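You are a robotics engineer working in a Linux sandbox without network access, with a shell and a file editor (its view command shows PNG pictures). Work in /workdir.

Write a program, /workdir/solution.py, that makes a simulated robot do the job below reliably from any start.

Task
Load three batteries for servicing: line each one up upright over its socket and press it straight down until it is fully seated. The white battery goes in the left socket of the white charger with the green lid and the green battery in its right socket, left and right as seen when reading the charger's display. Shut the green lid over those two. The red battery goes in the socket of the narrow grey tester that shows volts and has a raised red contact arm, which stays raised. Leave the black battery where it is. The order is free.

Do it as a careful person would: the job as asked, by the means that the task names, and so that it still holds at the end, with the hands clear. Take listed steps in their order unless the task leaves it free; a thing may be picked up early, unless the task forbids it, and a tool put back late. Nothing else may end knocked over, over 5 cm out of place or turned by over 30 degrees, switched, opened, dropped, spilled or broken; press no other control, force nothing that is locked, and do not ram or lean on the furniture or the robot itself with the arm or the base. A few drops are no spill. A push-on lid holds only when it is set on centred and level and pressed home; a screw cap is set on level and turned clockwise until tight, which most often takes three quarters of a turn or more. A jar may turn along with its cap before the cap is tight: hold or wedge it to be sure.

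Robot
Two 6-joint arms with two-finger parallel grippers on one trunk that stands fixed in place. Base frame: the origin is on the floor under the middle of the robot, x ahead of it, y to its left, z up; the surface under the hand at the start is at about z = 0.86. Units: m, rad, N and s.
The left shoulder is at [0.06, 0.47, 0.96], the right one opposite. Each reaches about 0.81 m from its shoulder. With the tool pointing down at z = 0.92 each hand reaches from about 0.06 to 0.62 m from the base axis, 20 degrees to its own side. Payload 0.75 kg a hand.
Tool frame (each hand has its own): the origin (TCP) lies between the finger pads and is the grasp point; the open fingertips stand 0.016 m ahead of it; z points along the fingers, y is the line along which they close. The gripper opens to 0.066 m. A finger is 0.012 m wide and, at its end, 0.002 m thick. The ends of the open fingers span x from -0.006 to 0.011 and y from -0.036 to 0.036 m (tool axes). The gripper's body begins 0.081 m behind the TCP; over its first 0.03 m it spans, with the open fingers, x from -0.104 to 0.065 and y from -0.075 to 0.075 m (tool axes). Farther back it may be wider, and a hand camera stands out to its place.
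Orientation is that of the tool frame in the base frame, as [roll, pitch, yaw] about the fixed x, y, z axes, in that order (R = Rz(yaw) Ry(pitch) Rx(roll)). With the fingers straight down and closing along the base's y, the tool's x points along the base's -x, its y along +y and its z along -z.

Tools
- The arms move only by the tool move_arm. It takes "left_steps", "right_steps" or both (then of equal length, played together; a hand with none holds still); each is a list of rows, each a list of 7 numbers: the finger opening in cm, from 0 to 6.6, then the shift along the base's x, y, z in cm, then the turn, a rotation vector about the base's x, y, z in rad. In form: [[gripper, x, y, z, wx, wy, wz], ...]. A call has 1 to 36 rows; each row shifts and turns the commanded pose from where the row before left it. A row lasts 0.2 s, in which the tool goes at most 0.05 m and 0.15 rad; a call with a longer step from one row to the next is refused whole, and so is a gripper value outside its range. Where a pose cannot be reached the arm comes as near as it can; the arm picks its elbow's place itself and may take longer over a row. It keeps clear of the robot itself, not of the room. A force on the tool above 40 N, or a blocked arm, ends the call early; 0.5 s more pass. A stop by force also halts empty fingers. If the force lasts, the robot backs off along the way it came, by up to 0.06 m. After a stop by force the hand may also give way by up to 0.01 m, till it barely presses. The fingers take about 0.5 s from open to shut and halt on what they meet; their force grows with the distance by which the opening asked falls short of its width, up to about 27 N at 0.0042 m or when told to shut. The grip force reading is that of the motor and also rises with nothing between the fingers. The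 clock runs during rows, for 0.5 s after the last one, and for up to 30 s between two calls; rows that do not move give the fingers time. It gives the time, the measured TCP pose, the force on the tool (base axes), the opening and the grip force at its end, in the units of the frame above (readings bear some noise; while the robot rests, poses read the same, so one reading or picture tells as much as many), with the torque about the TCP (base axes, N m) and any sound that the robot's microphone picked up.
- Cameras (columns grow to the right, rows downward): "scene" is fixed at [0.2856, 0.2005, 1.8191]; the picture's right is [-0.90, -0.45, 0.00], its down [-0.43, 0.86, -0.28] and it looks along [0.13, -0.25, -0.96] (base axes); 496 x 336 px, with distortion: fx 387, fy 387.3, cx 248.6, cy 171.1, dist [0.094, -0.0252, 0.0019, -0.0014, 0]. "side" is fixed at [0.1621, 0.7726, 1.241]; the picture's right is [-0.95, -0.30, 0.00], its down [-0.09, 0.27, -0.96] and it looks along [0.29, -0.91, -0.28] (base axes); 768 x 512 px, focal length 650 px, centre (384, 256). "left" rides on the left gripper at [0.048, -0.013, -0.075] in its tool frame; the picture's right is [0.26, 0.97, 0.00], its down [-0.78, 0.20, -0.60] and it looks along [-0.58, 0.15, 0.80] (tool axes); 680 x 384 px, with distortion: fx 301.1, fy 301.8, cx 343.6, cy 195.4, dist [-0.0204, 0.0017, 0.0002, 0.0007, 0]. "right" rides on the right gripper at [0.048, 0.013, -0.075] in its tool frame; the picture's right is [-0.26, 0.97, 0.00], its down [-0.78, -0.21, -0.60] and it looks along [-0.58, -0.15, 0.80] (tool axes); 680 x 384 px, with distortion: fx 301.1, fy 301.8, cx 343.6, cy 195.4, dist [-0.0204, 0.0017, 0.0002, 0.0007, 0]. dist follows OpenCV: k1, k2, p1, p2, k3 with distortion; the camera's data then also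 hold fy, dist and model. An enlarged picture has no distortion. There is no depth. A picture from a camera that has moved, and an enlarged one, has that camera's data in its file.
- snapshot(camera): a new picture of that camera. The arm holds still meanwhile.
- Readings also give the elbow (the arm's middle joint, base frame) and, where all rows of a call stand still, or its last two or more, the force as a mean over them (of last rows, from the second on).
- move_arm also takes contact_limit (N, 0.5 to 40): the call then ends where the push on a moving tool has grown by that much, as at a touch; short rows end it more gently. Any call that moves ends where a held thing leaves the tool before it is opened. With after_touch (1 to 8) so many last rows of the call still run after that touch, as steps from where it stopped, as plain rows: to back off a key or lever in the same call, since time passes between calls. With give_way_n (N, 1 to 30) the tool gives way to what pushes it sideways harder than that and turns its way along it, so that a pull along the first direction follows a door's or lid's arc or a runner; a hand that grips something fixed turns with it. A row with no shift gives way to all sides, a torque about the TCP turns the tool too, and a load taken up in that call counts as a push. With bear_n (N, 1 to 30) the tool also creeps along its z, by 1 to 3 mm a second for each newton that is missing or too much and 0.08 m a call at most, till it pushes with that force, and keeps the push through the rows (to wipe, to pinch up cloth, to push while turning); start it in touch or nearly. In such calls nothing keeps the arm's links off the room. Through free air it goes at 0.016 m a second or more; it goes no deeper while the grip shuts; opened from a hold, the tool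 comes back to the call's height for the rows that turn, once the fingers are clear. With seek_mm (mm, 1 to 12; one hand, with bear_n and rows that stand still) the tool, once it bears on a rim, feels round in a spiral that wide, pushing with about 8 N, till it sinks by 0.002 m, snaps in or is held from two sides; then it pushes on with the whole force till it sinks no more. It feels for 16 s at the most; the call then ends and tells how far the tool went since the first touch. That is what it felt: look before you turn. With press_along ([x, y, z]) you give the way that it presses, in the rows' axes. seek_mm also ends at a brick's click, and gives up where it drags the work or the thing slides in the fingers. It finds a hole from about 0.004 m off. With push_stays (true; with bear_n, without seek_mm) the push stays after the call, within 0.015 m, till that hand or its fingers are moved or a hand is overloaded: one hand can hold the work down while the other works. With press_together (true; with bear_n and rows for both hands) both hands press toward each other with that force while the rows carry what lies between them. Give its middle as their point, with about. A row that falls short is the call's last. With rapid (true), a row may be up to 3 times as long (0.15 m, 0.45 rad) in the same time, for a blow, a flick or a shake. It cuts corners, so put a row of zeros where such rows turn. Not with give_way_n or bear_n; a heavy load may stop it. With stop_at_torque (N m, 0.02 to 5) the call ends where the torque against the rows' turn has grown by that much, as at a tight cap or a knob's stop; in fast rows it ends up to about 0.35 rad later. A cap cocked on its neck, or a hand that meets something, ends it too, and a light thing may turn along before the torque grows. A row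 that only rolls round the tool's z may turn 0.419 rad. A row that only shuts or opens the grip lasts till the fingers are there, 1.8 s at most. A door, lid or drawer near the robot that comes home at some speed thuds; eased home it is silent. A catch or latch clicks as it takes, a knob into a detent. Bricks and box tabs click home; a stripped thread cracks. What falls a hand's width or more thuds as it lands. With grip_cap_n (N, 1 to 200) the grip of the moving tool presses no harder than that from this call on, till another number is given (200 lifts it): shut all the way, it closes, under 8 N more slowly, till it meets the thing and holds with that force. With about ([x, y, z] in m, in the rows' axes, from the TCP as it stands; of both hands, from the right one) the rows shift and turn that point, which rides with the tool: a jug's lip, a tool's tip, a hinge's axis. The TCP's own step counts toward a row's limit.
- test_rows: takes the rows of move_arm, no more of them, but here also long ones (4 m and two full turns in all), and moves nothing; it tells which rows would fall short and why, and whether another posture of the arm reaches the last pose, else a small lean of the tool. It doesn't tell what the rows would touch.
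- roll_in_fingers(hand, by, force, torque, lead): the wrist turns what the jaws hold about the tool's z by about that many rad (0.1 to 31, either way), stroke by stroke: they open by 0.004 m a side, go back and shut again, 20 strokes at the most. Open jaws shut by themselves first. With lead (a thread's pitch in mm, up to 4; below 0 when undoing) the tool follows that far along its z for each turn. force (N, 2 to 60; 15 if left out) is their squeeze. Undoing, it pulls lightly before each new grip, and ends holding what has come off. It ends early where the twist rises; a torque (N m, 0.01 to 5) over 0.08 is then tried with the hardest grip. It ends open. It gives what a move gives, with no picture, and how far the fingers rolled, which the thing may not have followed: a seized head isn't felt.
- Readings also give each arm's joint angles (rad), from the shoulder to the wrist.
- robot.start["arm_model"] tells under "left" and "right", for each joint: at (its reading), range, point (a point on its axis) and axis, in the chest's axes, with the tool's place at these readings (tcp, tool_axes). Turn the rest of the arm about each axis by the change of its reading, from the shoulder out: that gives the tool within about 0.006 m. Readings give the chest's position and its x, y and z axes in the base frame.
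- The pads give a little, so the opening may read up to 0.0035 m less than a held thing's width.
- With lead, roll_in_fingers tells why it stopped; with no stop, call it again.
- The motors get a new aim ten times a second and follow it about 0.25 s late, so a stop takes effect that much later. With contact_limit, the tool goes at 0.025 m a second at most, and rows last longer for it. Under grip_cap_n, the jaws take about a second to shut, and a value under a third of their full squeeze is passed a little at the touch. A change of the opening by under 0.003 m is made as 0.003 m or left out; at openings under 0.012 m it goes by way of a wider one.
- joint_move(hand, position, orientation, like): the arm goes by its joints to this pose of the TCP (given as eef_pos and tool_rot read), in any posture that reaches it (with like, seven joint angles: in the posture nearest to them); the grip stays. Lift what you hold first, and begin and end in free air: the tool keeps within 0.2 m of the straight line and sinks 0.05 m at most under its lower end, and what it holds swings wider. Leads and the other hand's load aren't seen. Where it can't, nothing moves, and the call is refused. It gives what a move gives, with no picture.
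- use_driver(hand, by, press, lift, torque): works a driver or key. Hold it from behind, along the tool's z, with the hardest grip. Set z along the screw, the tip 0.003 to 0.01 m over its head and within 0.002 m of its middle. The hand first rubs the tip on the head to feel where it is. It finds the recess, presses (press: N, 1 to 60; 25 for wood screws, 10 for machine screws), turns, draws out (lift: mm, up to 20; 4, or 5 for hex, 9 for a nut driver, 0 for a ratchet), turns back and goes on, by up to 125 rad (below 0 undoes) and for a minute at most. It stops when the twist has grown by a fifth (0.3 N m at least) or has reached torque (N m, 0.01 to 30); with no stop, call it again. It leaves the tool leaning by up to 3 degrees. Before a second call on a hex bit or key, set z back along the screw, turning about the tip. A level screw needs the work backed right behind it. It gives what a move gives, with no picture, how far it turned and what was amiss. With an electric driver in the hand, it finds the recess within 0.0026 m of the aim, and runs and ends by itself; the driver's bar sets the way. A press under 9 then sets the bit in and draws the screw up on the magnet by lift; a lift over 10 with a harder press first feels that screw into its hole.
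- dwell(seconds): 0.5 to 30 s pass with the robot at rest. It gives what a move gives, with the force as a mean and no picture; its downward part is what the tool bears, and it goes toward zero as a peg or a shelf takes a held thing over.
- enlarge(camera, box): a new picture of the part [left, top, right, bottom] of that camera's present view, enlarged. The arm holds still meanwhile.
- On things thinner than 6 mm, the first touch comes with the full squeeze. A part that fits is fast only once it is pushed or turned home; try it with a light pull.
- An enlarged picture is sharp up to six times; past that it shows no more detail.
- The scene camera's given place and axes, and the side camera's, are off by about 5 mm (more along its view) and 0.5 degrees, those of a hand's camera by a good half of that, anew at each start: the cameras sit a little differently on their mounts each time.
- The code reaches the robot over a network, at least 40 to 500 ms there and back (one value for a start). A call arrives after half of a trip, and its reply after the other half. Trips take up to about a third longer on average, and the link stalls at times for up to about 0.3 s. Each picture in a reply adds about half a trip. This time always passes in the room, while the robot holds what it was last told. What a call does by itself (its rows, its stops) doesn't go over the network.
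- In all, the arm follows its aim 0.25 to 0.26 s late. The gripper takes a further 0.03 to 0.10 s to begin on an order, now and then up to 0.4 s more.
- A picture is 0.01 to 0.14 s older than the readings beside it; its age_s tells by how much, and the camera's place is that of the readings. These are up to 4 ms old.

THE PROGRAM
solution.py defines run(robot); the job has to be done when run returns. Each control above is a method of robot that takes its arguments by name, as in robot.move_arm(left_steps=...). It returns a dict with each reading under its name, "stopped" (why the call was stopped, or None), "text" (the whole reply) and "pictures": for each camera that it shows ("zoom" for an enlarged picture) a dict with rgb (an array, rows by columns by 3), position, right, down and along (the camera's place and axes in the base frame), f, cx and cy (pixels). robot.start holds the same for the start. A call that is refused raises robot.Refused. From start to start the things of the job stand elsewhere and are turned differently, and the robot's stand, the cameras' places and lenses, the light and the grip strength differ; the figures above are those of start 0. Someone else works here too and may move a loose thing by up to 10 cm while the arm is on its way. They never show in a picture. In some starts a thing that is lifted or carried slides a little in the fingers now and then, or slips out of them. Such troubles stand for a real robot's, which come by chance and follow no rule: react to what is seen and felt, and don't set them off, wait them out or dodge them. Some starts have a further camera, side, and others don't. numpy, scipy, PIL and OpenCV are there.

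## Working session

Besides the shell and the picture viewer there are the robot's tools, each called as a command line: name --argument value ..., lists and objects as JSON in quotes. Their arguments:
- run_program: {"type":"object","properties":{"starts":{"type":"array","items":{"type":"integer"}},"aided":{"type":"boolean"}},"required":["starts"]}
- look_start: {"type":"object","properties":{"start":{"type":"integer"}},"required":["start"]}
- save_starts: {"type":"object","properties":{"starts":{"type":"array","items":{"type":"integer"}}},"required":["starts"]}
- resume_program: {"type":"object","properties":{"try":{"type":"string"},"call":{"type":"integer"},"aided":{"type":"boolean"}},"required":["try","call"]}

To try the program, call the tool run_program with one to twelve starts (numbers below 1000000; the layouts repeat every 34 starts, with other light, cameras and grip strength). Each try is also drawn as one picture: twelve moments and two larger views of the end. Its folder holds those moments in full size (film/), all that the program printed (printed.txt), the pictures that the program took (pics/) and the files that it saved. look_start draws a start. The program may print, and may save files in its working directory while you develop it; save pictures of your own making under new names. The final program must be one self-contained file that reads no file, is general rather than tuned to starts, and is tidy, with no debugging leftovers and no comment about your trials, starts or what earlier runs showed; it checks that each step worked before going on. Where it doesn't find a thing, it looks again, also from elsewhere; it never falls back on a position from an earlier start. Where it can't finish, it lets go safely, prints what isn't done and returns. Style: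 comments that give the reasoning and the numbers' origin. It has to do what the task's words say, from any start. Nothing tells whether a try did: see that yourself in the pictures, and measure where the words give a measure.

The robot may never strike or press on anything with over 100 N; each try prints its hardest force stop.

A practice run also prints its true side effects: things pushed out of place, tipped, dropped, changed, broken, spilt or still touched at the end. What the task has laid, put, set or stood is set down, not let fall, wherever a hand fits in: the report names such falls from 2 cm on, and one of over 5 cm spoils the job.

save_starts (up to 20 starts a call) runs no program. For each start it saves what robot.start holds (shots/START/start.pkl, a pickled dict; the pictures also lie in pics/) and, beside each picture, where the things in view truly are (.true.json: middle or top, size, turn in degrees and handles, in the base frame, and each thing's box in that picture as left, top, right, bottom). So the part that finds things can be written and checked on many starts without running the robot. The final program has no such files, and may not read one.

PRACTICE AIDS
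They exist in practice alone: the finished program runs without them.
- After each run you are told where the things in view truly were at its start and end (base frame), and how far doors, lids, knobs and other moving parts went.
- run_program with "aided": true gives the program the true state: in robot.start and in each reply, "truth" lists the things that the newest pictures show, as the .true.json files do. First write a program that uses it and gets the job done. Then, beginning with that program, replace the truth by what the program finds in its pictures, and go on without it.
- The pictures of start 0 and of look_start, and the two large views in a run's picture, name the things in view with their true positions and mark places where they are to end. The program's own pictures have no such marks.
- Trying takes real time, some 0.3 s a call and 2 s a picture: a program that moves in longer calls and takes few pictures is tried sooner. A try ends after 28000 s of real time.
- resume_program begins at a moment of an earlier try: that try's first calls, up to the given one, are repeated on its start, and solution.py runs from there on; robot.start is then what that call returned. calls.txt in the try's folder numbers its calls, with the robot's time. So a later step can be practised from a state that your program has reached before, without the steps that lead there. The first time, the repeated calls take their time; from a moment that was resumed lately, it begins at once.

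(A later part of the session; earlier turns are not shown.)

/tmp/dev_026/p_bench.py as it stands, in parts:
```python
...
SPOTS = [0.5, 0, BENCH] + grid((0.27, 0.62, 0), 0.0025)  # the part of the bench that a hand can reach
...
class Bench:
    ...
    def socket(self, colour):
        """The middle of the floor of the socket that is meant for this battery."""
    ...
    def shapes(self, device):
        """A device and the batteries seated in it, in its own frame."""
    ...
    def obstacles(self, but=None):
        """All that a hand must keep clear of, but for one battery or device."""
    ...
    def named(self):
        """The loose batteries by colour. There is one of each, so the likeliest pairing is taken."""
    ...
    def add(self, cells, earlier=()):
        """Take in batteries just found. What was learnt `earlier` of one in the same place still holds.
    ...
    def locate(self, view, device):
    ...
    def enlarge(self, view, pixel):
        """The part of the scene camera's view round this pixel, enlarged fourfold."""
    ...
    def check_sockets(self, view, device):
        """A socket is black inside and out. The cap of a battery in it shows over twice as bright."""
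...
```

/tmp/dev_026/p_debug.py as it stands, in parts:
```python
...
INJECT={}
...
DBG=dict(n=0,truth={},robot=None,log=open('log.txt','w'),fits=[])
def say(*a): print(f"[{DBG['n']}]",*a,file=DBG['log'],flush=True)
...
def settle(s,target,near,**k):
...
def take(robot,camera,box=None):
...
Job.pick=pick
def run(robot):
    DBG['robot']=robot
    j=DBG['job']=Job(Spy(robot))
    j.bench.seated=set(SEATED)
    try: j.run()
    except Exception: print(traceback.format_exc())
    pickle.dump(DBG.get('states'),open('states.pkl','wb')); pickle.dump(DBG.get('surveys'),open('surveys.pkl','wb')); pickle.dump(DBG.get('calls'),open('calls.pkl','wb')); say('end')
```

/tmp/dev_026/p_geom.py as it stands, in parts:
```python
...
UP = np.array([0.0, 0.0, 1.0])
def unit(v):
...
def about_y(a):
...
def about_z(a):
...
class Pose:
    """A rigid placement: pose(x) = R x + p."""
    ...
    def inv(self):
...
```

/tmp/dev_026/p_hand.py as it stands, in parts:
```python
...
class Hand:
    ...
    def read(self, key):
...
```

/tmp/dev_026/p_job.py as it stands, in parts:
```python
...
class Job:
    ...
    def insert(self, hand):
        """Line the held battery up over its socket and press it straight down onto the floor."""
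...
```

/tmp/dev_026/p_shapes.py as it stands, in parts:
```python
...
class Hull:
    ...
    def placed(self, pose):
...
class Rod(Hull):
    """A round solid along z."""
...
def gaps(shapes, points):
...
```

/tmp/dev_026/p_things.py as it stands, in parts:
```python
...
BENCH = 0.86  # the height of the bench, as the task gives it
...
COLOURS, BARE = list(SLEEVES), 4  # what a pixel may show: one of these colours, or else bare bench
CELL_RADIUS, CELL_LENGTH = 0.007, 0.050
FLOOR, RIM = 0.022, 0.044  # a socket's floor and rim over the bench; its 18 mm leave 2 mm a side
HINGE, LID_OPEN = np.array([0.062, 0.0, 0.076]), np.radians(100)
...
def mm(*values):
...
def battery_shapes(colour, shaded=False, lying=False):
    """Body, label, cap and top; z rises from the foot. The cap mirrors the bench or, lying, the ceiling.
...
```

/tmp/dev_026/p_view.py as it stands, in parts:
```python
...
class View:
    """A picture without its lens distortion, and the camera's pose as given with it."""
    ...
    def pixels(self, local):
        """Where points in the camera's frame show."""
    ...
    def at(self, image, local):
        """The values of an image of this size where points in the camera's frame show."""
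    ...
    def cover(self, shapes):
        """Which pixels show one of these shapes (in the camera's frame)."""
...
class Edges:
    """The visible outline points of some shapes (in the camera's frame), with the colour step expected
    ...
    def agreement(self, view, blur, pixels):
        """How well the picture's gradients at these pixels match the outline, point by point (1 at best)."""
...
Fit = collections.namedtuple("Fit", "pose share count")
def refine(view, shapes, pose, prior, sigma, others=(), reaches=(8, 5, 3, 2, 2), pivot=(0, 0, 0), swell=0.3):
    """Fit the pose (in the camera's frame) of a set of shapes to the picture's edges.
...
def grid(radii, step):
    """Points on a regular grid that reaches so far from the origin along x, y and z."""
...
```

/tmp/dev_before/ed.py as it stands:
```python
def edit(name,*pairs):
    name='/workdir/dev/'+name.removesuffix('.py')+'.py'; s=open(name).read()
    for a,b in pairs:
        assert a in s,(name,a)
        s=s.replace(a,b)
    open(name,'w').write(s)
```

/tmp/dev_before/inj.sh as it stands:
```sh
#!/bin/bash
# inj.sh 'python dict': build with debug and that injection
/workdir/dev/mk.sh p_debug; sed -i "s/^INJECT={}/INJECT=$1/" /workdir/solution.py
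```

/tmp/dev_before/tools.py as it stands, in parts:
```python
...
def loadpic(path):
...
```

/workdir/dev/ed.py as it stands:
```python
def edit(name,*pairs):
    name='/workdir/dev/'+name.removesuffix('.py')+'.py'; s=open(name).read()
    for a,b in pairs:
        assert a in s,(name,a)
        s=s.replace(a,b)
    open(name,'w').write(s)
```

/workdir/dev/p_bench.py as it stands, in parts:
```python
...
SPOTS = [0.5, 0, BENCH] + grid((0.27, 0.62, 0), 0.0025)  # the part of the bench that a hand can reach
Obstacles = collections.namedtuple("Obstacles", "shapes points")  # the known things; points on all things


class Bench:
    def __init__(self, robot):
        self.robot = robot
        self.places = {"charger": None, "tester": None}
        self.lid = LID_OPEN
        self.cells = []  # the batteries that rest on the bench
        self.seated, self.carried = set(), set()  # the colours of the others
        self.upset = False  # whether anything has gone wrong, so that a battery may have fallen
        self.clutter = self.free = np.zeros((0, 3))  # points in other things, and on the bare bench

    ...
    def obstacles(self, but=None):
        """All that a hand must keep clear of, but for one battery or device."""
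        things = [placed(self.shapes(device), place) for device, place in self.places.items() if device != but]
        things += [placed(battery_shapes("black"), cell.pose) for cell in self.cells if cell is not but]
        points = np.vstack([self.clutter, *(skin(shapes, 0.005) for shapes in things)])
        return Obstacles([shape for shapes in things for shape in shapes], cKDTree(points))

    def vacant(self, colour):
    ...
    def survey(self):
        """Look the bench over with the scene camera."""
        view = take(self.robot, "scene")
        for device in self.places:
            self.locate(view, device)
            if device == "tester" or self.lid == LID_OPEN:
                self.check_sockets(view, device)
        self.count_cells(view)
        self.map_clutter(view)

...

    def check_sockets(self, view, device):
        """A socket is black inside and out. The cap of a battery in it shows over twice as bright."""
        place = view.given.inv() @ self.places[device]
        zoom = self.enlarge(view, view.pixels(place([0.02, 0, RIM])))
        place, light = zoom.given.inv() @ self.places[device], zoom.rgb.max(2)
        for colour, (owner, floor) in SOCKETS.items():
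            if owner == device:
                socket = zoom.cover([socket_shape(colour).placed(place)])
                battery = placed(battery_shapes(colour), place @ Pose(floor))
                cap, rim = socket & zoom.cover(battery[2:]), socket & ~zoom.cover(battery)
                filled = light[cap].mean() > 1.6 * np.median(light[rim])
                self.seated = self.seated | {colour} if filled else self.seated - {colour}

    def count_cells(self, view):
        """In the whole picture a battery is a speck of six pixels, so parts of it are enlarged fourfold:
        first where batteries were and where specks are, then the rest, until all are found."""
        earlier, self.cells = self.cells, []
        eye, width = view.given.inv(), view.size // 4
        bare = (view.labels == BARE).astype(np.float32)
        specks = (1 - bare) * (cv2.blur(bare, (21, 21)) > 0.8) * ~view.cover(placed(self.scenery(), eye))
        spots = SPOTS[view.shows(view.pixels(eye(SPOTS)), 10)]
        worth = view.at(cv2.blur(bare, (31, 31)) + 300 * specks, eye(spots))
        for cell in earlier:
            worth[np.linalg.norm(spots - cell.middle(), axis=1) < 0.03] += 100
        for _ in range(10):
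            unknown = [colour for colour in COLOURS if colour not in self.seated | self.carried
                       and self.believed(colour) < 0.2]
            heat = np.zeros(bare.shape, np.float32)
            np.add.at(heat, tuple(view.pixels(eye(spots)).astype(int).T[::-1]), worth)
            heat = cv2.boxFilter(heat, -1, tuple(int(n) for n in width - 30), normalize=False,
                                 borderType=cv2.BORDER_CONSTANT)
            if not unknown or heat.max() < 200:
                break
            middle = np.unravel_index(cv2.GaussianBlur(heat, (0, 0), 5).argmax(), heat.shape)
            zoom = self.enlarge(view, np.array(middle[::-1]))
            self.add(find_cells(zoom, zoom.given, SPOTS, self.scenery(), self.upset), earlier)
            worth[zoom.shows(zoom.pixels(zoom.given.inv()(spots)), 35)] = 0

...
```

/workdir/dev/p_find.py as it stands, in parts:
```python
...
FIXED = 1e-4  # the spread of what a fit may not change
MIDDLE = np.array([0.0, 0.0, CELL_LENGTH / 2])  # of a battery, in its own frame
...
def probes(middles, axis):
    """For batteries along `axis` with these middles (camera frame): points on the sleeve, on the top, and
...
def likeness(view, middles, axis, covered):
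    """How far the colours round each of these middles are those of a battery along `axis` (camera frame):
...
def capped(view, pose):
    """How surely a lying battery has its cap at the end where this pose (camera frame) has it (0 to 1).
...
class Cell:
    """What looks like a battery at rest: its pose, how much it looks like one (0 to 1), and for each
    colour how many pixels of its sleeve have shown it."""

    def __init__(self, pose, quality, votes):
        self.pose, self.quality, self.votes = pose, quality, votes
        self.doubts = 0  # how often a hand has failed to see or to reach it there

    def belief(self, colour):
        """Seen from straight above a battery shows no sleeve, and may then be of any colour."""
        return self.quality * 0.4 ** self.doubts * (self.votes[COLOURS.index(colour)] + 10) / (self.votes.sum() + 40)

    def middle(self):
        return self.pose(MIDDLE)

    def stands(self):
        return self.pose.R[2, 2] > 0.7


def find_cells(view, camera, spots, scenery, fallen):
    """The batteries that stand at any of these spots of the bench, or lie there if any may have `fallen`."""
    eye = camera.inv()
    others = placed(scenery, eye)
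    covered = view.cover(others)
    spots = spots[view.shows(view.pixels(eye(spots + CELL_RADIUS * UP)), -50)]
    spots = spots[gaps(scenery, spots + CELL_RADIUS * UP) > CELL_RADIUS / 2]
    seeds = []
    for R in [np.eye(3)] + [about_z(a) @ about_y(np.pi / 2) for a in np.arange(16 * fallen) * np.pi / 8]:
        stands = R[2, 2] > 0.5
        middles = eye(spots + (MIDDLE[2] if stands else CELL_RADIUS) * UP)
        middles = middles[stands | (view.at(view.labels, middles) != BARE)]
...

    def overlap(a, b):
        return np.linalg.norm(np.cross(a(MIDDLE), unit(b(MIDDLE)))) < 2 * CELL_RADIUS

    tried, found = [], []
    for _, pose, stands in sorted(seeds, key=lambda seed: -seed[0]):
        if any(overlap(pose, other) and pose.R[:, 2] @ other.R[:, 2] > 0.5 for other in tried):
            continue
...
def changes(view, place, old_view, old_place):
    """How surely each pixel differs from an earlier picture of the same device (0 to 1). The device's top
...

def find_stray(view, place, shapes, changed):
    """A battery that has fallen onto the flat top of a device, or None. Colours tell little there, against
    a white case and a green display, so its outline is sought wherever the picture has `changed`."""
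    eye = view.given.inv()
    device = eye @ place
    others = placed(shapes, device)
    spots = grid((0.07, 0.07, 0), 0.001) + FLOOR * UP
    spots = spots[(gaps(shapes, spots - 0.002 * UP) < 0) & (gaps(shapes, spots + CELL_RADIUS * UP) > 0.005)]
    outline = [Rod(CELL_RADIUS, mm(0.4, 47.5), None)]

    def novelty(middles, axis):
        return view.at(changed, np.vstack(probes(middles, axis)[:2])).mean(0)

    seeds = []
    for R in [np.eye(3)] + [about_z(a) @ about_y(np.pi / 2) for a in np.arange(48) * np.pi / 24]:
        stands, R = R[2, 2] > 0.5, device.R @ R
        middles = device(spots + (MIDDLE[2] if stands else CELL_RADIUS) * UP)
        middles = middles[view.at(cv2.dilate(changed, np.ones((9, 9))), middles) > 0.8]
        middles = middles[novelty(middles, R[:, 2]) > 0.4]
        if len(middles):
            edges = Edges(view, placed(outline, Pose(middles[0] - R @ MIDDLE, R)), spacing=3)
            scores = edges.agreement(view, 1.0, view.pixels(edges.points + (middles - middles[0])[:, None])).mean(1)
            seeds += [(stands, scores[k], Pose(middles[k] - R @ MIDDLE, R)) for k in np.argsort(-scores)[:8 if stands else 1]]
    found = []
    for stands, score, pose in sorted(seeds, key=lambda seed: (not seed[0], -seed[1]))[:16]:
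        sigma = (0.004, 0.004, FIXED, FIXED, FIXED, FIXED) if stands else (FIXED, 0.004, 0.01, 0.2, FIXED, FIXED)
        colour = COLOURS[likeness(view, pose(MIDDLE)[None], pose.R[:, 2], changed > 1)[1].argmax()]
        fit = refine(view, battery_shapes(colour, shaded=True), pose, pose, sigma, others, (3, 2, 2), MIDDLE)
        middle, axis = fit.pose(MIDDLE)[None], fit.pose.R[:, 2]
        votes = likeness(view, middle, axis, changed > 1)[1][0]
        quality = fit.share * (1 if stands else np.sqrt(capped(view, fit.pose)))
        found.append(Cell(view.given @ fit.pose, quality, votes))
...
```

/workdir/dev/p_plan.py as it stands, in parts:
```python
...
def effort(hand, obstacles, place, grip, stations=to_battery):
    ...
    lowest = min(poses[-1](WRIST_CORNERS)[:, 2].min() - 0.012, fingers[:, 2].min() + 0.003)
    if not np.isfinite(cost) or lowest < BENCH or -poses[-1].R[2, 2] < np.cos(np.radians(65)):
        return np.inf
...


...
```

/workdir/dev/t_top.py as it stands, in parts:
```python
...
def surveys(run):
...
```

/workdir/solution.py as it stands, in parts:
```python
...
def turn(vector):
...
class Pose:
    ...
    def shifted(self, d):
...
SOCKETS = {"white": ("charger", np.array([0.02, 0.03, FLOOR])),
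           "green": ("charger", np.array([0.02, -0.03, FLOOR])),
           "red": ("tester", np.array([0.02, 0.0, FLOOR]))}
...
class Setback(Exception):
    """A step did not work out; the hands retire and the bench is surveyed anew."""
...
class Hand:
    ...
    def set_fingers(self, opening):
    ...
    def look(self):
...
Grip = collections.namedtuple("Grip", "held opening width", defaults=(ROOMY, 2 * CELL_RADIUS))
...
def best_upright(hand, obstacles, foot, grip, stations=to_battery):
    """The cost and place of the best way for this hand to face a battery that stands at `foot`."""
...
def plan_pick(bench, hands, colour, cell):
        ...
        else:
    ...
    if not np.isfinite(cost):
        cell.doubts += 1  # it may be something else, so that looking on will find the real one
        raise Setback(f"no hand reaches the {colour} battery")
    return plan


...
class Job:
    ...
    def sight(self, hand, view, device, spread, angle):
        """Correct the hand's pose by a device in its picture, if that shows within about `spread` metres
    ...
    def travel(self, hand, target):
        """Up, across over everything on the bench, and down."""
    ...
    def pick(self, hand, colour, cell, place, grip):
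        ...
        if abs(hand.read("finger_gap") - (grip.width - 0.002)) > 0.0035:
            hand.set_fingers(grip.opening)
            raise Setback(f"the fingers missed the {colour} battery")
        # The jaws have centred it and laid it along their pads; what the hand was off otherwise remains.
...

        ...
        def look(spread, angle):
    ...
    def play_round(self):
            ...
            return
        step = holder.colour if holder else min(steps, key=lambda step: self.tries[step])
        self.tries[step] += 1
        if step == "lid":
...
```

View /tmp/m3.png

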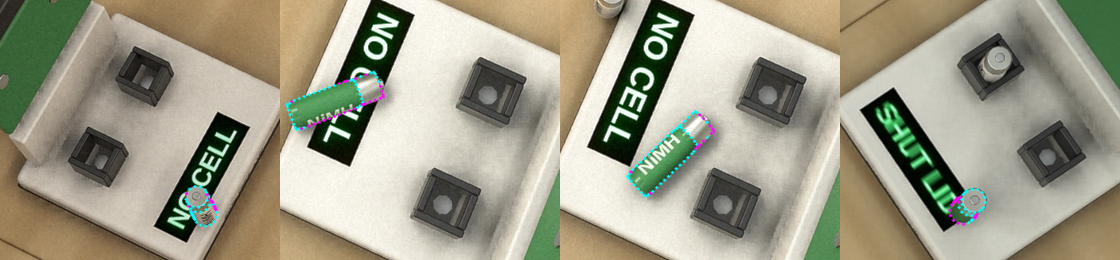

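```bash
cd /workdir; python3 - <<'E'
import sys; sys.path.insert(0,'dev')
from ed import edit
s=open('dev/p_find.py').read(); i=s.index('def find_stray')
s=s[:i]+'''def find_stray(view, place, shapes, changed):
    """The battery, if any, that has fallen onto the flat top of a device. Colours tell little there, against
    a white case and a green display, so its outline is sought wherever the picture has `changed`."""
    device = view.given.inv() @ place
    spots = grid((0.07, 0.07, 0), 0.001) + FLOOR * UP
    spots = spots[(gaps(shapes, spots - 0.002 * UP) < 0) & (gaps(shapes, spots + CELL_RADIUS * UP) > 0.005)]
    near_change, found = cv2.dilate(changed, np.ones((9, 9))) > 0.8, []

    def votes(pose):
        return likeness(view, pose(MIDDLE)[None], pose.R[:, 2], near_change)[1][0]

    for stands, attitudes in ((True, [np.eye(3)]), (False, lying_attitudes(48))):
        seeds = []
        for R in (device.R @ attitude for attitude in attitudes):
            middles = device(spots + (MIDDLE[2] if stands else CELL_RADIUS) * UP)
            middles = middles[view.at(near_change, middles)]
            # Its shadow changes more of the picture than it does itself, and over the display half is enough.
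            middles = middles[view.at(changed, np.vstack(probes(middles, R[:, 2])[:2])).mean(0) > 0.5]
            if len(middles):
                rod = Rod(CELL_RADIUS, mm(0.4, 47.5), None, pose=Pose(middles[0] - R @ MIDDLE, R))
                edges = Edges(view, [rod], spacing=3)
                scores = edges.agreement(view, 1.0, view.pixels(edges.points + (middles - middles[0])[:, None])).sum(1)
                seeds += [(scores[k], Pose(middles[k] - R @ MIDDLE, R)) for k in np.argsort(-scores)[:8 if stands else 1]]
        sigma = (0.004, 0.004, FIXED, FIXED, FIXED, FIXED) if stands else (FIXED, 0.004, 0.01, 0.2, FIXED, FIXED)
        for _, pose in sorted(seeds, key=lambda seed: -seed[0])[:8]:
            fit = refine(view, battery_shapes(COLOURS[votes(pose).argmax()], shaded=True), pose, pose, sigma,
                         placed(shapes, device), (3, 2, 2), MIDDLE)
            found.append(fit._replace(share=fit.share * (1 if stands else np.sqrt(capped(view, fit.pose)))))
    best = max(found, key=lambda fit: fit.share * np.sqrt(fit.count), default=Fit(None, 0.0, 0))
    return [Cell(view.given @ best.pose, best.share, votes(best.pose), BENCH + FLOOR)] if best.share > 0.45 else []
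'''
open('dev/p_find.py','w').write(s)
edit('p_find',
('''    for R in [np.eye(3)] + [about_z(a) @ about_y(np.pi / 2) for a in np.arange(16 * fallen) * np.pi / 8]:
''','''    for R in [np.eye(3)] + lying_attitudes(16 * fallen):
'''),
('''def find_cells(''','''def lying_attitudes(count):
    return [about_z(a) @ about_y(np.pi / 2) for a in np.linspace(0, 2 * np.pi, count, endpoint=False)]


def find_cells('''),
('''    """What looks like a battery at rest: its pose, how much it looks like one (0 to 1), and for each
    colour how many pixels of its sleeve have shown it."""

    def __init__(self, pose, quality, votes):
        self.pose, self.quality, self.votes = pose, quality, votes
''','''    """What looks like a battery at rest: its pose, how much it looks like one (0 to 1), for each colour
    how many pixels of its sleeve have shown it, and the height of what it rests on."""

    def __init__(self, pose, quality, votes, ground=BENCH):
        self.pose, self.quality, self.votes, self.ground = pose, quality, votes, ground
'''))
edit('p_bench',
('''Obstacles = collections.namedtuple("Obstacles", "shapes points")  # the known things; points on all things
''','''# The known things, points on all things, and the height under which no part of a hand may go.
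Obstacles = collections.namedtuple("Obstacles", "shapes points ground")
'''),
('''        self.cells = []  # the batteries that rest on the bench
''','''        self.cells = []  # the batteries that rest on the bench, or have fallen onto a device
'''),
('''        self.upset = False ''','''        self.tops = {}  # for each device, the last picture with nothing fallen on it, and its place then
        self.upset = False '''),
('''        return Obstacles([shape for shapes in things for shape in shapes], cKDTree(points))
''','''        # The fingertips may come down to what that battery rests on, so whatever is no higher is left out.
        ground = but.ground if but in self.cells else BENCH
        return Obstacles([shape for shapes in things for shape in shapes
                          if shape.pose(shape.hull)[:, 2].max() > ground + 0.002],
                         cKDTree(points[points[:, 2] > ground + 0.003]), ground)
'''),
('''        view = take(self.robot, "scene")
        for device in self.places:
            self.locate(view, device)
            if device == "tester" or self.lid == LID_OPEN:
                self.check_sockets(view, device)
        self.count_cells(view)
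''','''        view, strays = take(self.robot, "scene"), []
        for device in self.places:
            self.locate(view, device)
            zoom = self.enlarge(view, view.pixels(view.given.inv()(self.places[device](RIM * UP))))
            if device == "tester" or self.lid == LID_OPEN:
                self.check_sockets(zoom, device)
            strays += self.check_top(zoom, device)
        self.count_cells(view, strays)
'''),
('''    def check_sockets(self, view, device):''','''    def check_sockets(self, zoom, device):'''),
('''        place = view.given.inv() @ self.places[device]
        zoom = self.enlarge(view, view.pixels(place([0.02, 0, RIM])))
''',''),
('''    def count_cells(self, view):
''','''    def check_top(self, zoom, device):
        """The battery, if any, that has fallen onto this device."""
        place, strays = self.places[device], []
        if self.upset and device in self.tops:
            strays = find_stray(zoom, place, self.shapes(device), changes(zoom, place, *self.tops[device]))
        if not strays:
            self.tops[device] = zoom, place
        return strays

    def count_cells(self, view, strays):
'''),
('''        earlier, self.cells = self.cells, []
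''','''        earlier, self.cells = self.cells, []
        self.add(strays, earlier)
        scenery = self.scenery() + [shape for cell in strays for shape in placed(battery_shapes("black"), cell.pose)]
'''),
('''~view.cover(placed(self.scenery(), eye))
        spots''','''~view.cover(placed(scenery, eye))
        spots'''),
('''SPOTS, self.scenery(), self.upset), earlier)''','''SPOTS, scenery, self.upset), earlier)'''))
edit('p_plan',('''lowest < BENCH or -poses''','''lowest < obstacles.ground or -poses'''))
E
cat > /tmp/b.py <<'E'
exec(open('/workdir/dev/t_top.py').read())
from multiprocessing import Pool
def one(r):
    try: S=surveys(r)
    except Exception as e: return [],0
    out=[];k=0; B=Bench(None); B.upset=True
    for n,(b,g,T) in S.items():
        B.places,B.seated,B.lid=b.places,b.seated,b.lid
        for dev,f in zip(('charger','tester') if b.lid==LID_OPEN else ('tester',),g[1:]):
            k+=1
            for c in B.check_top(View(loadpic(f)),dev): out.append(f"{r} {n} {dev} q{c.quality:.2f} {'up' if c.stands() else 'ly'} {(B.places[dev].inv()(c.middle())*1000).round()} {COLOURS[c.votes.argmax()]} {sorted(B.seated)}")
    return out,k
with Pool(2) as p: R=p.map(one,[os.path.basename(d) for d in sorted(glob.glob('/workdir/runs/02[02356]_*')+glob.glob('/workdir/runs/019_*'))])
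print(sum(k for _,k in R)); print('\n'.join(x for o,_ in R for x in o))
E
time python3 /tmp/b.py
```

```text
480
019_start282762 73 charger q0.50 up [-45. -18.  47.] green ['white']
019_start282762 135 charger q0.71 up [-46.  -7.  47.] green ['green', 'white']
019_start282762 197 charger q0.70 up [-46.  -7.  47.] green ['green', 'red', 'white']
019_start508757 68 charger q0.68 up [-43.  13.  47.] white ['white']
019_start508757 126 charger q0.67 up [-43.  13.  47.] white ['green', 'white']
019_start508757 174 charger q0.71 up [-43.  13.  47.] white ['green', 'red', 'white']
019_start54454 65 charger q0.57 up [-42. -17.  47.] green ['white']
019_start54454 122 charger q0.57 up [-42. -17.  47.] green ['green', 'white']
019_start54454 167 charger q0.55 up [-42. -17.  47.] green ['green', 'red', 'white']
019_start621910 64 charger q0.53 up [-42. -16.  47.] green ['white']
019_start621910 134 charger q0.53 up [-42. -16.  47.] green ['green', 'white']
019_start621910 187 charger q0.55 up [-43.  42.  47.] green ['green', 'red', 'white']
019_start661844 89 charger q0.48 up [-38.  41.  47.] white ['white']
019_start661844 153 charger q0.62 up [-38.  -7.  47.] white ['green', 'white']
019_start661844 199 charger q0.62 up [-38.  -7.  47.] white ['green', 'red', 'white']
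019_start793970 73 charger q0.57 up [-40.  -5.  47.] green ['white']
019_start793970 123 charger q0.57 up [-41.  -5.  47.] green ['green', 'white']
019_start793970 177 charger q0.57 up [-40.  -5.  47.] green ['green', 'red', 'white']
019_start796870 91 charger q0.58 up [-42. -17.  47.] green ['white']
019_start796870 138 charger q0.58 up [-42. -17.  47.] green ['green', 'white']
019_start796870 185 charger q0.58 up [-42. -17.  47.] green ['green', 'red', 'white']
019_start965857 59 charger q0.53 up [-46.  23.  47.] green ['white']
019_start965857 108 charger q0.52 up [-47.  16.  47.] green ['green', 'white']
019_start965857 157 charger q0.49 up [-43. -17.  47.] green ['green', 'red', 'white']
020_start3 348 charger q0.53 up [-39.  31.  47.] white []
020_start3 378 charger q0.61 up [-39.  32.  47.] white []
020_start3 423 charger q0.55 up [-39.  31.  47.] white []
020_start3 482 charger q0.58 up [-38.  31.  47.] white ['red']
020_start3 534 charger q0.52 up [-38.  21.  47.] white ['green', 'red']
020_start3 581 charger q0.49 up [-38.  -5.  47.] white ['green', 'red', 'white']
020_start39 171 charger q0.50 up [-40. -21.  47.] green ['white']
020_start39 212 charger q0.51 up [-40. -21.  47.] green ['white']
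020_start39 250 charger q0.56 up [-40. -21.  47.] green ['white']
020_start39 298 charger q0.49 up [-40. -21.  47.] green ['green', 'white']
020_start425 143 charger q0.51 up [-43.  -5.  47.] green ['white']
020_start425 187 charger q0.46 up [-43.  -5.  47.] green ['green', 'white']
020_start425 286 tester q0.54 up [ 66. -23.  47.] red ['green', 'red', 'white']
020_start8 202 charger q0.50 up [-43.  22.  47.] green ['white']
020_start8 325 charger q0.64 up [-43. -15.  47.] green ['green', 'white']
022_start11 78 charger q0.62 up [-41.  20.  47.] green ['white']
022_start11 120 charger q0.52 up [-41.  20.  47.] green ['white']
022_start11 183 charger q0.57 up [-41.  20.  47.] green ['red', 'white']
022_start11 236 charger q0.48 up [-39.  18.  47.] green ['green', 'red', 'white']
022_start2 69 charger q0.46 up [-47.  18.  47.] green ['white']
022_start2 106 charger q0.46 up [-45. -13.  47.] green ['white']
022_start2 164 charger q0.52 up [-47. -11.  47.] green ['red', 'white']
023_start0 40 charger q0.78 up [-56.  32.  47.] white []
023_start0 71 charger q0.79 up [-56.  32.  47.] white []
023_start0 99 charger q0.76 up [-56.  32.  47.] white []
023_start0 148 charger q0.81 up [-56.  32.  47.] white []
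023_start0 233 charger q0.80 up [-56.  33.  47.] white ['green']
023_start0 291 charger q0.81 up [-56.  33.  47.] white ['green', 'red']
023_start0 333 charger q0.78 up [-56.  33.  47.] white ['green', 'red']
023_start0 380 charger q0.80 up [-56.  33.  47.] white ['green', 'red']
023_start0 427 charger q0.81 up [-56.  33.  47.] white ['green', 'red']
023_start0 473 charger q0.79 up [-56.  33.  47.] white ['green', 'red']
023_start0 511 charger q0.80 up [-56.  33.  47.] white ['green', 'red']
023_start0 560 charger q0.78 up [-56.  33.  47.] white ['green', 'red']
023_start1 278 charger q0.70 up [-44.  16.  47.] green ['red', 'white']
023_start1 342 charger q0.69 up [-44.  17.  47.] green ['green', 'red', 'white']
023_start109 138 charger q0.50 up [-38. -17.  47.] green ['white']
023_start109 196 charger q0.50 up [-38. -17.  47.] green ['green', 'white']
023_start13 173 charger q0.61 up [-43. -16.  47.] green ['green']
023_start13 227 charger q0.56 up [-42. -17.  47.] green ['green', 'red']
023_start13 331 charger q0.62 up [-43. -16.  47.] green ['green', 'red', 'white']
023_start28 72 charger q0.71 ly [-49.  -5.  29.] green []
023_start28 99 charger q0.70 ly [-49.  -5.  29.] green []
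023_start28 155 charger q0.72 ly [-49.  -5.  29.] green ['white']
023_start28 161 charger q0.71 ly [-49.  -5.  29.] green ['white']
023_start28 201 charger q0.72 ly [-49.  -5.  29.] green ['white']
023_start28 207 charger q0.72 ly [-49.  -5.  29.] green ['white']
023_start28 261 charger q0.72 ly [-49.  -5.  29.] green ['red', 'white']
023_start28 266 charger q0.71 ly [-49.  -5.  29.] green ['red', 'white']
023_start28 271 charger q0.73 ly [-49.  -5.  29.] green ['red', 'white']
023_start28 276 charger q0.72 ly [-49.  -5.  29.] green ['red', 'white']
023_start28 281 charger q0.72 ly [-49.  -5.  29.] green ['red', 'white']
023_start28 286 charger q0.72 ly [-49.  -5.  29.] green ['red', 'white']
023_start4 187 charger q0.62 up [-43.  -8.  47.] green ['white']
023_start4 230 charger q0.63 up [-43.  -8.  47.] green ['white']
023_start4 284 charger q0.63 up [-43.  -8.  47.] green ['red', 'white']
023_start4 328 charger q0.63 up [-43.  -8.  47.] green ['red', 'white']
023_start4 372 charger q0.62 up [-43.  -8.  47.] green ['red', 'white']
023_start4 448 charger q0.62 up [-44.  -8.  47.] green ['green', 'red', 'white']
023_start6 121 charger q0.60 up [-42. -17.  47.] green ['white']
023_start6 138 charger q0.61 up [-42. -17.  47.] green ['white']
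023_start6 178 charger q0.60 up [-42. -17.  47.] green ['white']
023_start6 233 charger q0.61 up [-41. -17.  47.] green ['green', 'white']
023_start7 148 charger q0.65 up [-38.  -7.  47.] green ['white']
023_start7 197 charger q0.67 up [-42.  -7.  47.] green ['green', 'white']
025_start1 146 charger q0.72 up [-44.  16.  47.] green ['white']
025_start1 188 charger q0.72 up [-44.  16.  47.] green ['white']
025_start1 238 charger q0.64 up [-43.  17.  47.] green ['red', 'white']
025_start1 290 charger q0.67 up [-44.  17.  47.] green ['green', 'red', 'white']
025_start4 156 charger q0.62 up [-43.  -8.  47.] green ['white']
025_start4 184 charger q0.62 up [-43.  -8.  47.] green ['white']
025_start4 221 charger q0.62 up [-43.  -8.  47.] green ['white']
025_start4 256 charger q0.63 up [-43.  -8.  47.] green ['white']
025_start4 311 charger q0.55 up [-46.  -8.  47.] green ['green', 'white']
025_start7 163 charger q0.65 up [-42.  -7.  47.] green ['white']
025_start7 224 charger q0.71 up [-37.  -7.  47.] green ['green', 'white']
026_start13 191 charger q0.61 up [-42. -16.  47.] green ['green']
026_start13 214 charger q0.57 up [-42. -16.  47.] green ['green']
026_start13 237 charger q0.61 up [-42. -16.  47.] green ['green']
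026_start13 297 charger q0.59 up [-43. -16.  47.] green ['green', 'white']
026_start28 52 charger q0.61 up [-61.  43.  47.] white []
026_start28 84 charger q0.91 ly [-14. -18.  29.] green []
026_start28 114 charger q0.90 ly [-14. -18.  29.] green []
026_start28 178 charger q0.89 ly [-14. -18.  29.] green ['white']
026_start28 234 charger q0.90 ly [-14. -18.  29.] green ['white']
026_start28 290 charger q0.90 ly [-14. -18.  29.] green ['red', 'white']
026_start28 353 charger q0.88 ly [-14. -18.  29.] green ['red', 'white']
026_start28 420 charger q0.89 ly [-14. -18.  29.] green ['red', 'white']
026_start28 487 charger q0.89 ly [-14. -18.  29.] green ['red', 'white']
026_start28 553 charger q0.90 ly [-14. -18.  29.] green ['red', 'white']
026_start28 619 charger q0.90 ly [-14. -18.  29.] green ['red', 'white']
026_start28 689 charger q0.90 ly [-14. -18.  29.] green ['red', 'white']
026_start4 173 charger q0.57 up [-46.  -8.  47.] green ['white']
026_start4 202 charger q0.62 up [-43.  -8.  47.] green ['white']
026_start4 256 charger q0.62 up [-43.  -8.  47.] green ['red', 'white']
026_start4 298 charger q0.65 up [-43.  -8.  47.] green ['red', 'white']
026_start4 330 charger q0.63 up [-43.  -8.  47.] green ['red', 'white']
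026_start4 361 charger q0.62 up [-43.  -8.  47.] green ['red', 'white']
026_start4 395 charger q0.62 up [-43.  -8.  47.] green ['red', 'white']
026_start4 457 charger q0.61 up [-43.  -8.  47.] green ['red', 'white']
026_start4 491 charger q0.61 up [-43.  -8.  47.] green ['red', 'white']
real	2m19.849s
user	3m55.853s
sys	0m5.035s
```

```bash
cd /workdir; python3 - <<'E'
import sys; sys.path.insert(0,'dev')
from ed import edit
edit('p_find',
('''    def overlap(a, b):
        return np.linalg.norm(np.cross(a(MIDDLE), unit(b(MIDDLE)))) < 2 * CELL_RADIUS

''',''),
('''def lying_attitudes(count):''','''def overlap(a, b):
    """Whether batteries with these poses (camera frame) show in the same place."""
    return np.linalg.norm(np.cross(a(MIDDLE), unit(b(MIDDLE)))) < 2 * CELL_RADIUS


def lying_attitudes(count):'''),
('''(gaps(shapes, spots - 0.002 * UP) < 0)''','''(gaps(shapes, spots - 0.0005 * UP) < 0)'''),
('''                seeds += [(scores[k], Pose(middles[k] - R @ MIDDLE, R)) for k in np.argsort(-scores)[:8 if stands else 1]]
''','''                best = np.argsort(-scores)[:8 if stands else 1]
                seeds += [(scores[k], Pose(middles[k] - R @ MIDDLE, R)) for k in best]
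'''))
s=open('dev/p_bench.py').read(); i=s.index('    def check_top'); j=s.index('    def count_cells')
s=s[:i]+'''    def check_top(self, zoom, device):
        """The battery, if any, that has fallen onto this device. The text of the displays changes as the
        job goes on, so the picture is compared with the first one of the same stage."""
        place, eye = self.places[device], zoom.given.inv()
        first = self.tops.setdefault((device, self.lid, *sorted(self.seated)), (zoom, place))
        if not self.upset or first[0] is zoom:
            return []
        strays = find_stray(zoom, place, self.shapes(device), changes(zoom, place, *first))
        # One that stands on the bench close beside the device looks much the same, but then fits well as such.
        rivals = find_cells(zoom, zoom.given, SPOTS, self.scenery(), True) if strays else []
        self.dbg = [(round(r.quality, 2), r.stands()) for s in strays for r in rivals if overlap(eye @ r.pose, eye @ s.pose)]
        return strays

'''+s[j:]
s=s.replace("# for each device, the last picture with nothing fallen on it, and its place then","# for each device and stage of the job, its first picture and its place then")
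open('dev/p_bench.py','w').write(s)
b=open('/tmp/b.py').read().replace('{sorted(B.seated)}")','{sorted(B.seated)} {[(float(q),int(s)) for q,s in B.dbg]}")').replace("+glob.glob('/workdir/runs/019_*')","")
open('/tmp/b.py','w').write(b)
E
time python3 /tmp/b.py | awk '!s[$1 $5]++ || /\[\(/' | cut -c1-130
```

```text
390
020_start3 348 charger q0.46 up [-37.  36.  47.] white [] []
023_start0 40 charger q0.78 up [-56.  32.  47.] white [] []
023_start1 60 tester q0.47 ly [-45.  34.  29.] white [] []
023_start28 72 charger q0.71 ly [-49.  -5.  29.] green [] []
026_start28 52 charger q0.61 up [-61.  43.  47.] white [] [(0.38, 1)]
026_start28 84 charger q0.91 ly [-14. -18.  29.] green [] []
026_start4 202 charger q0.70 up [-39. -29.  47.] green ['white'] []
real	0m50.155s
user	1m30.672s
sys	0m1.316s
```

```bash
cd /workdir; python3 - <<'E'
import sys; sys.path.insert(0,'dev')
from ed import edit
edit('p_find',('if best.share > 0.45 else []','if best.share > 0.5 else []'))
s=open('dev/p_bench.py').read(); i=s.index("        self.dbg = "); j=s.index("    def count_cells")
s=s[:i]+'''        return [cell for cell in strays if not any(
            rival.quality > cell.quality / 2 and overlap(eye @ rival.pose, eye @ cell.pose) for rival in rivals)]

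'''+s[j:]
open('dev/p_bench.py','w').write(s)
edit('p_job',
('''        step = holder.colour if holder else min(steps, key=lambda step: self.tries[step])
''','''        # A battery that has fallen onto a device comes first, since it may be in the way of the others.
        urgent = [colour for colour, cell in self.bench.named().items()
                  if cell.ground > BENCH and colour in steps and self.tries[colour] < 5]
        step = holder.colour if holder else min(urgent or steps, key=lambda step: self.tries[step])
'''),
('''            hand.set_fingers(grip.opening)
''','''            cell.doubts += 1
            hand.set_fingers(grip.opening)
'''))
edit('p_debug',('def run(robot):','''_insert=Job.insert
def insert(s,hand):
    if hand.colour not in INJECT.get('lay',[]): return _insert(s,hand)
    INJECT['lay'].remove(hand.colour); rng=DBG.setdefault('rng',np.random.default_rng(int(abs(s.bench.places['charger'].p[0])*1e7)))
    dev=SOCKETS[hand.colour][0]; side=rng.choice([-1,1]); w=1 if dev=='charger' else .6
    xy=rng.uniform(-45,-15) if w==1 else rng.uniform(-55,-40),side*w*rng.uniform(15,40); a=rng.uniform(-.6,.6); tilt=np.radians(22)*(rng.random()<.8)
    _,place=best_upright(hand,s.bench.obstacles(),s.bench.socket(hand.colour),Grip(hand.held),to_socket)
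    B=Pose(s.bench.places[dev](mm(*xy,30)),turn(side*tilt*np.array([np.cos(a),np.sin(a),0]))@place.R)@hand.held.inv()
    s.travel(hand,B.shifted(.03*UP)); s.sight(hand,hand.look(),dev,.005,.02); hand.settle(B,.003); say('INJECT lay',hand.colour,np.round(xy),round(np.degrees(tilt)))
    hand.held=hand.colour=None; hand.set_fingers(.05); hand.settle(hand.pose().shifted(.05*UP),.01)
    raise Setback('laid')
Job.insert=insert
def run(robot):'''))
E
grep -n "wrap(Bench,'survey'" dev/p_debug.py | cut -c170-; dev/inj.sh "dict(lay=['white','green','red'])"; grep -n "^INJECT" solution.py
```

```text
ed(s.seated),{c:(k.pose.p[:2]*1000,round(float(k.belief(c)),2),'' if k.stands() else 'LYING') for c,k in s.named().items()},len(s.cells)))
1589:INJECT=dict(lay=['white','green','red'])
```

run_program --starts '[0,4,28]' --aided true

```text
start 0: the program ran to its end; ended at 1075 s after 554 calls; force stops 0; side effects: none; picture: runs/027_start0/film.png
truly, at the start (base frame, m): rechargeable battery middle [0.463, 0.021, 0.885], turned -122.0 degrees; battery charger first well top [0.57, 0.03, 0.882], turned -90.0 degrees; rechargeable battery middle [0.478, -0.166, 0.885], turned -158.0 degrees; battery charger second well top [0.57, -0.03, 0.882], turned -90.0 degrees; battery charger lid middle [0.619, 0.0, 0.97], turned to 100.2 degrees (shut 0.0, open 105.0); alkaline battery middle [0.449, 0.305, 0.885], turned 50.0 degrees; battery tester well top [0.47, 0.17, 0.882], turned -90.0 degrees; light bulb middle [0.408, -0.24, 0.917], turned 90.0 degrees; alkaline battery middle [0.34, -0.02, 0.885], turned 90.0 degrees; battery tester test button middle [0.432, 0.142, 0.885], slid to -0.0 (shut 0.0, open 0.003); battery tester contact lid middle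 [0.518, 0.17, 0.97], turned to 100.1 degrees (shut 0.0, open 105.0); battery tester middle [0.45, 0.17, 0.898], turned -90.0 degrees; light bulb middle [0.408, -0.335, 0.917], turned 90.0 degrees; bulb stand middle [0.408, -0.335, 0.871], turned -90.0 degrees; light bulb middle [0.408, -0.43, 0.917], turned 90.0 degrees; battery charger middle [0.55, 0.0, 0.896], turned -90.0 degrees
truly, at the end (base frame, m): rechargeable battery middle [0.568, 0.03, 0.907], turned -22.0 degrees; battery charger first well top [0.57, 0.03, 0.882], turned -90.0 degrees; rechargeable battery middle [0.569, -0.031, 0.907], turned -91.0 degrees; battery charger second well top [0.57, -0.03, 0.882], turned -90.0 degrees; battery charger lid middle [0.578, 0.0, 0.937], turned to 0.4 degrees (shut 0.0, open 105.0); alkaline battery middle [0.468, 0.17, 0.907], turned -134.0 degrees; battery tester well top [0.47, 0.17, 0.882], turned -90.0 degrees; light bulb middle [0.408, -0.24, 0.917], turned 90.0 degrees; alkaline battery middle [0.34, -0.02, 0.885], turned 90.0 degrees; battery tester test button middle [0.432, 0.142, 0.885], slid to -0.0 (shut 0.0, open 0.003); light bulb middle [0.408, -0.335, 0.917], turned 90.0 degrees; battery tester middle [0.45, 0.17, 0.898], turned -90.0 degrees; battery tester contact lid middle [0.518, 0.17, 0.97], turned to 100.6 degrees (shut 0.0, open 105.0); bulb stand middle [0.408, -0.335, 0.871], turned -90.0 degrees; light bulb middle [0.408, -0.43, 0.917], turned 90.0 degrees
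truly, parts that move: battery charger lid turns from 0 (shut) to 105 (open) degrees: 100.2 at the start, 0.4 to 101.5 on the way, 0.4 at the end; battery tester test button slides from 0 (shut) to 3 (open) mm: -0 at the start, -0 to -0 on the way, -0 at the end; battery tester contact lid turns from 0 (shut) to 105 (open) degrees: 100.1 at the start, 100.1 to 100.6 on the way, 100.6 at the end; drive eraser start button slides from 0 (shut) to 3 (open) mm: -0 at the start, -0 to -0 on the way, -0 at the end; drive eraser drawer slides from 0 (shut) to 170 (open) mm: 0 at the start, 0 to 0 on the way, 0 at the end; bulb tester test button slides from 0 (shut) to 3 (open) mm: -0 at the start, -0 to -0 on the way, -0 at the end
Setback: laid.
Setback: the battery has slipped out of the left hand.
Setback: laid.
Setback: laid.
Setback: the battery has slipped out of the left hand.

start 4: the program ran to its end; ended at 768 s after 465 calls; force stops 0; side effects: none; picture: runs/027_start4/film.png
truly, at the start (base frame, m): rechargeable battery middle [0.39, -0.131, 0.885], turned -97.0 degrees; battery charger first well top [0.57, -0.12, 0.882], turned -90.0 degrees; rechargeable battery middle [0.373, -0.258, 0.885], turned -144.0 degrees; battery charger second well top [0.57, -0.18, 0.882], turned -90.0 degrees; battery charger lid middle [0.619, -0.15, 0.97], turned to 100.2 degrees (shut 0.0, open 105.0); alkaline battery middle [0.359, 0.09, 0.885], turned -163.0 degrees; battery tester well top [0.47, 0.02, 0.882], turned -90.0 degrees; light bulb middle [0.408, -0.39, 0.917], turned 90.0 degrees; alkaline battery middle [0.34, -0.17, 0.885], turned 90.0 degrees; battery tester contact lid middle [0.518, 0.02, 0.97], turned to 100.1 degrees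 (shut 0.0, open 105.0); battery tester test button middle [0.432, -0.008, 0.885], slid to -0.0 (shut 0.0, open 0.003); battery tester middle [0.45, 0.02, 0.898], turned -90.0 degrees; light bulb middle [0.408, -0.485, 0.917], turned 90.0 degrees; bulb stand middle [0.408, -0.485, 0.871], turned -90.0 degrees; battery charger middle [0.55, -0.15, 0.896], turned -90.0 degrees; hard drive middle [0.378, 0.335, 0.873], turned -90.0 degrees
truly, at the end (base frame, m): rechargeable battery middle [0.572, -0.119, 0.907], turned 171.0 degrees; battery charger first well top [0.57, -0.12, 0.882], turned -90.0 degrees; rechargeable battery middle [0.571, -0.181, 0.907], turned 87.0 degrees; battery charger second well top [0.57, -0.18, 0.882], turned -90.0 degrees; battery charger lid middle [0.578, -0.15, 0.937], turned to 0.4 degrees (shut 0.0, open 105.0); alkaline battery middle [0.47, 0.02, 0.907], turned -145.0 degrees; battery tester well top [0.47, 0.02, 0.882], turned -90.0 degrees; alkaline battery middle [0.34, -0.17, 0.885], turned 90.0 degrees; hard drive middle [0.378, 0.335, 0.873], turned -90.0 degrees; light bulb middle [0.408, -0.39, 0.917], turned 90.0 degrees
truly, parts that move: battery charger lid turns from 0 (shut) to 105 (open) degrees: 100.2 at the start, 0.4 to 101.2 on the way, 0.4 at the end; battery tester contact lid turns from 0 (shut) to 105 (open) degrees: 100.1 at the start, 100.1 to 100.6 on the way, 100.6 at the end; battery tester test button slides from 0 (shut) to 3 (open) mm: -0 at the start, -0 to -0 on the way, -0 at the end; drive eraser start button slides from 0 (shut) to 3 (open) mm: -0 at the start, -0 to -0 on the way, -0 at the end; drive eraser drawer slides from 0 (shut) to 170 (open) mm: 0 at the start, 0 to 0 on the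 way, 0 at the end; bulb tester test button slides from 0 (shut) to 3 (open) mm: -0 at the start, -0 to -0 on the way, -0 at the end
Setback: laid.
Setback: what was taken for the green battery is of another colour.
Setback: laid.
Setback: laid.

start 28: the program ran to its end; ended at 1330 s after 602 calls; force stops 0; side effects: none; picture: runs/027_start28/film.png
truly, at the start (base frame, m): rechargeable battery middle [0.47, -0.037, 0.885], turned -31.0 degrees; battery charger first well top [0.62, -0.07, 0.882], turned -90.0 degrees; rechargeable battery middle [0.485, -0.164, 0.885], turned -31.0 degrees; battery charger second well top [0.62, -0.13, 0.882], turned -90.0 degrees; battery charger lid middle [0.669, -0.1, 0.97], turned to 100.2 degrees (shut 0.0, open 105.0); alkaline battery middle [0.432, 0.291, 0.885], turned -109.0 degrees; battery tester well top [0.52, 0.07, 0.882], turned -90.0 degrees; alkaline battery middle [0.39, -0.12, 0.885], turned 90.0 degrees; battery tester test button middle [0.482, 0.042, 0.885], slid to -0.0 (shut 0.0, open 0.003); battery tester contact lid middle [0.568, 0.07, 0.97], turned to 100.1 degrees (shut 0.0, open 105.0); battery tester middle [0.5, 0.07, 0.898], turned -90.0 degrees; light bulb middle [0.458, -0.34, 0.917], turned 90.0 degrees; hard drive middle [0.428, 0.385, 0.873], turned -90.0 degrees; light bulb middle [0.458, -0.435, 0.917], turned 90.0 degrees; battery charger middle [0.6, -0.1, 0.896], turned -90.0 degrees; drive eraser start button middle [0.703, 0.13, 1.003], slid to -0.0 (shut 0.0, open 0.003)
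truly, at the end (base frame, m): rechargeable battery middle [0.572, -0.084, 0.889], turned -151.0 degrees; battery charger first well top [0.62, -0.07, 0.882], turned -90.0 degrees; rechargeable battery middle [0.619, -0.13, 0.907], turned 130.0 degrees; battery charger second well top [0.62, -0.13, 0.882], turned -90.0 degrees; battery charger lid middle [0.67, -0.1, 0.97], turned to 101.6 degrees (shut 0.0, open 105.0); alkaline battery middle [0.52, 0.069, 0.907], turned -100.0 degrees; battery tester well top [0.52, 0.07, 0.882], turned -90.0 degrees; alkaline battery middle [0.39, -0.12, 0.885], turned 90.0 degrees; light bulb middle [0.458, -0.34, 0.917], turned 90.0 degrees
truly, parts that move: battery charger lid turns from 0 (shut) to 105 (open) degrees: 100.2 at the start, 100.2 to 101.6 on the way, 101.6 at the end; battery tester test button slides from 0 (shut) to 3 (open) mm: -0 at the start, -0 to -0 on the way, -0 at the end; battery tester contact lid turns from 0 (shut) to 105 (open) degrees: 100.1 at the start, 100.1 to 100.5 on the way, 100.5 at the end; drive eraser start button slides from 0 (shut) to 3 (open) mm: -0 at the start, -0 to -0 on the way, -0 at the end; drive eraser drawer slides from 0 (shut) to 170 (open) mm: 0 at the start, 0 to 0 on the way, 0 at the end; bulb tester test button slides from 0 (shut) to 3 (open) mm: -0 at the start, -0 to -0 on the way, -0 at the end; slide scanner scan button slides from 0 (shut) to 3 (open) mm: -0 at the start, -0 to -0 on the way, -0 at the end; slide scanner drawer slides from 0 (shut) to 90 (open) mm: 0 at the start, 0 to 0 on the way, 0 at the end
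Setback: laid.
Setback: the fingers missed the white battery.
Setback: the white battery is not where it was.
Setback: no hand reaches the white battery.
Setback: the white battery is not where it was.
Setback: laid.
Setback: laid.
Setback: no hand reaches the white battery.
Setback: no hand reaches the white battery.
Setback: the white battery is not where it was.
Not done: the white battery is not loaded.
Not done: the lid is not shut.
```

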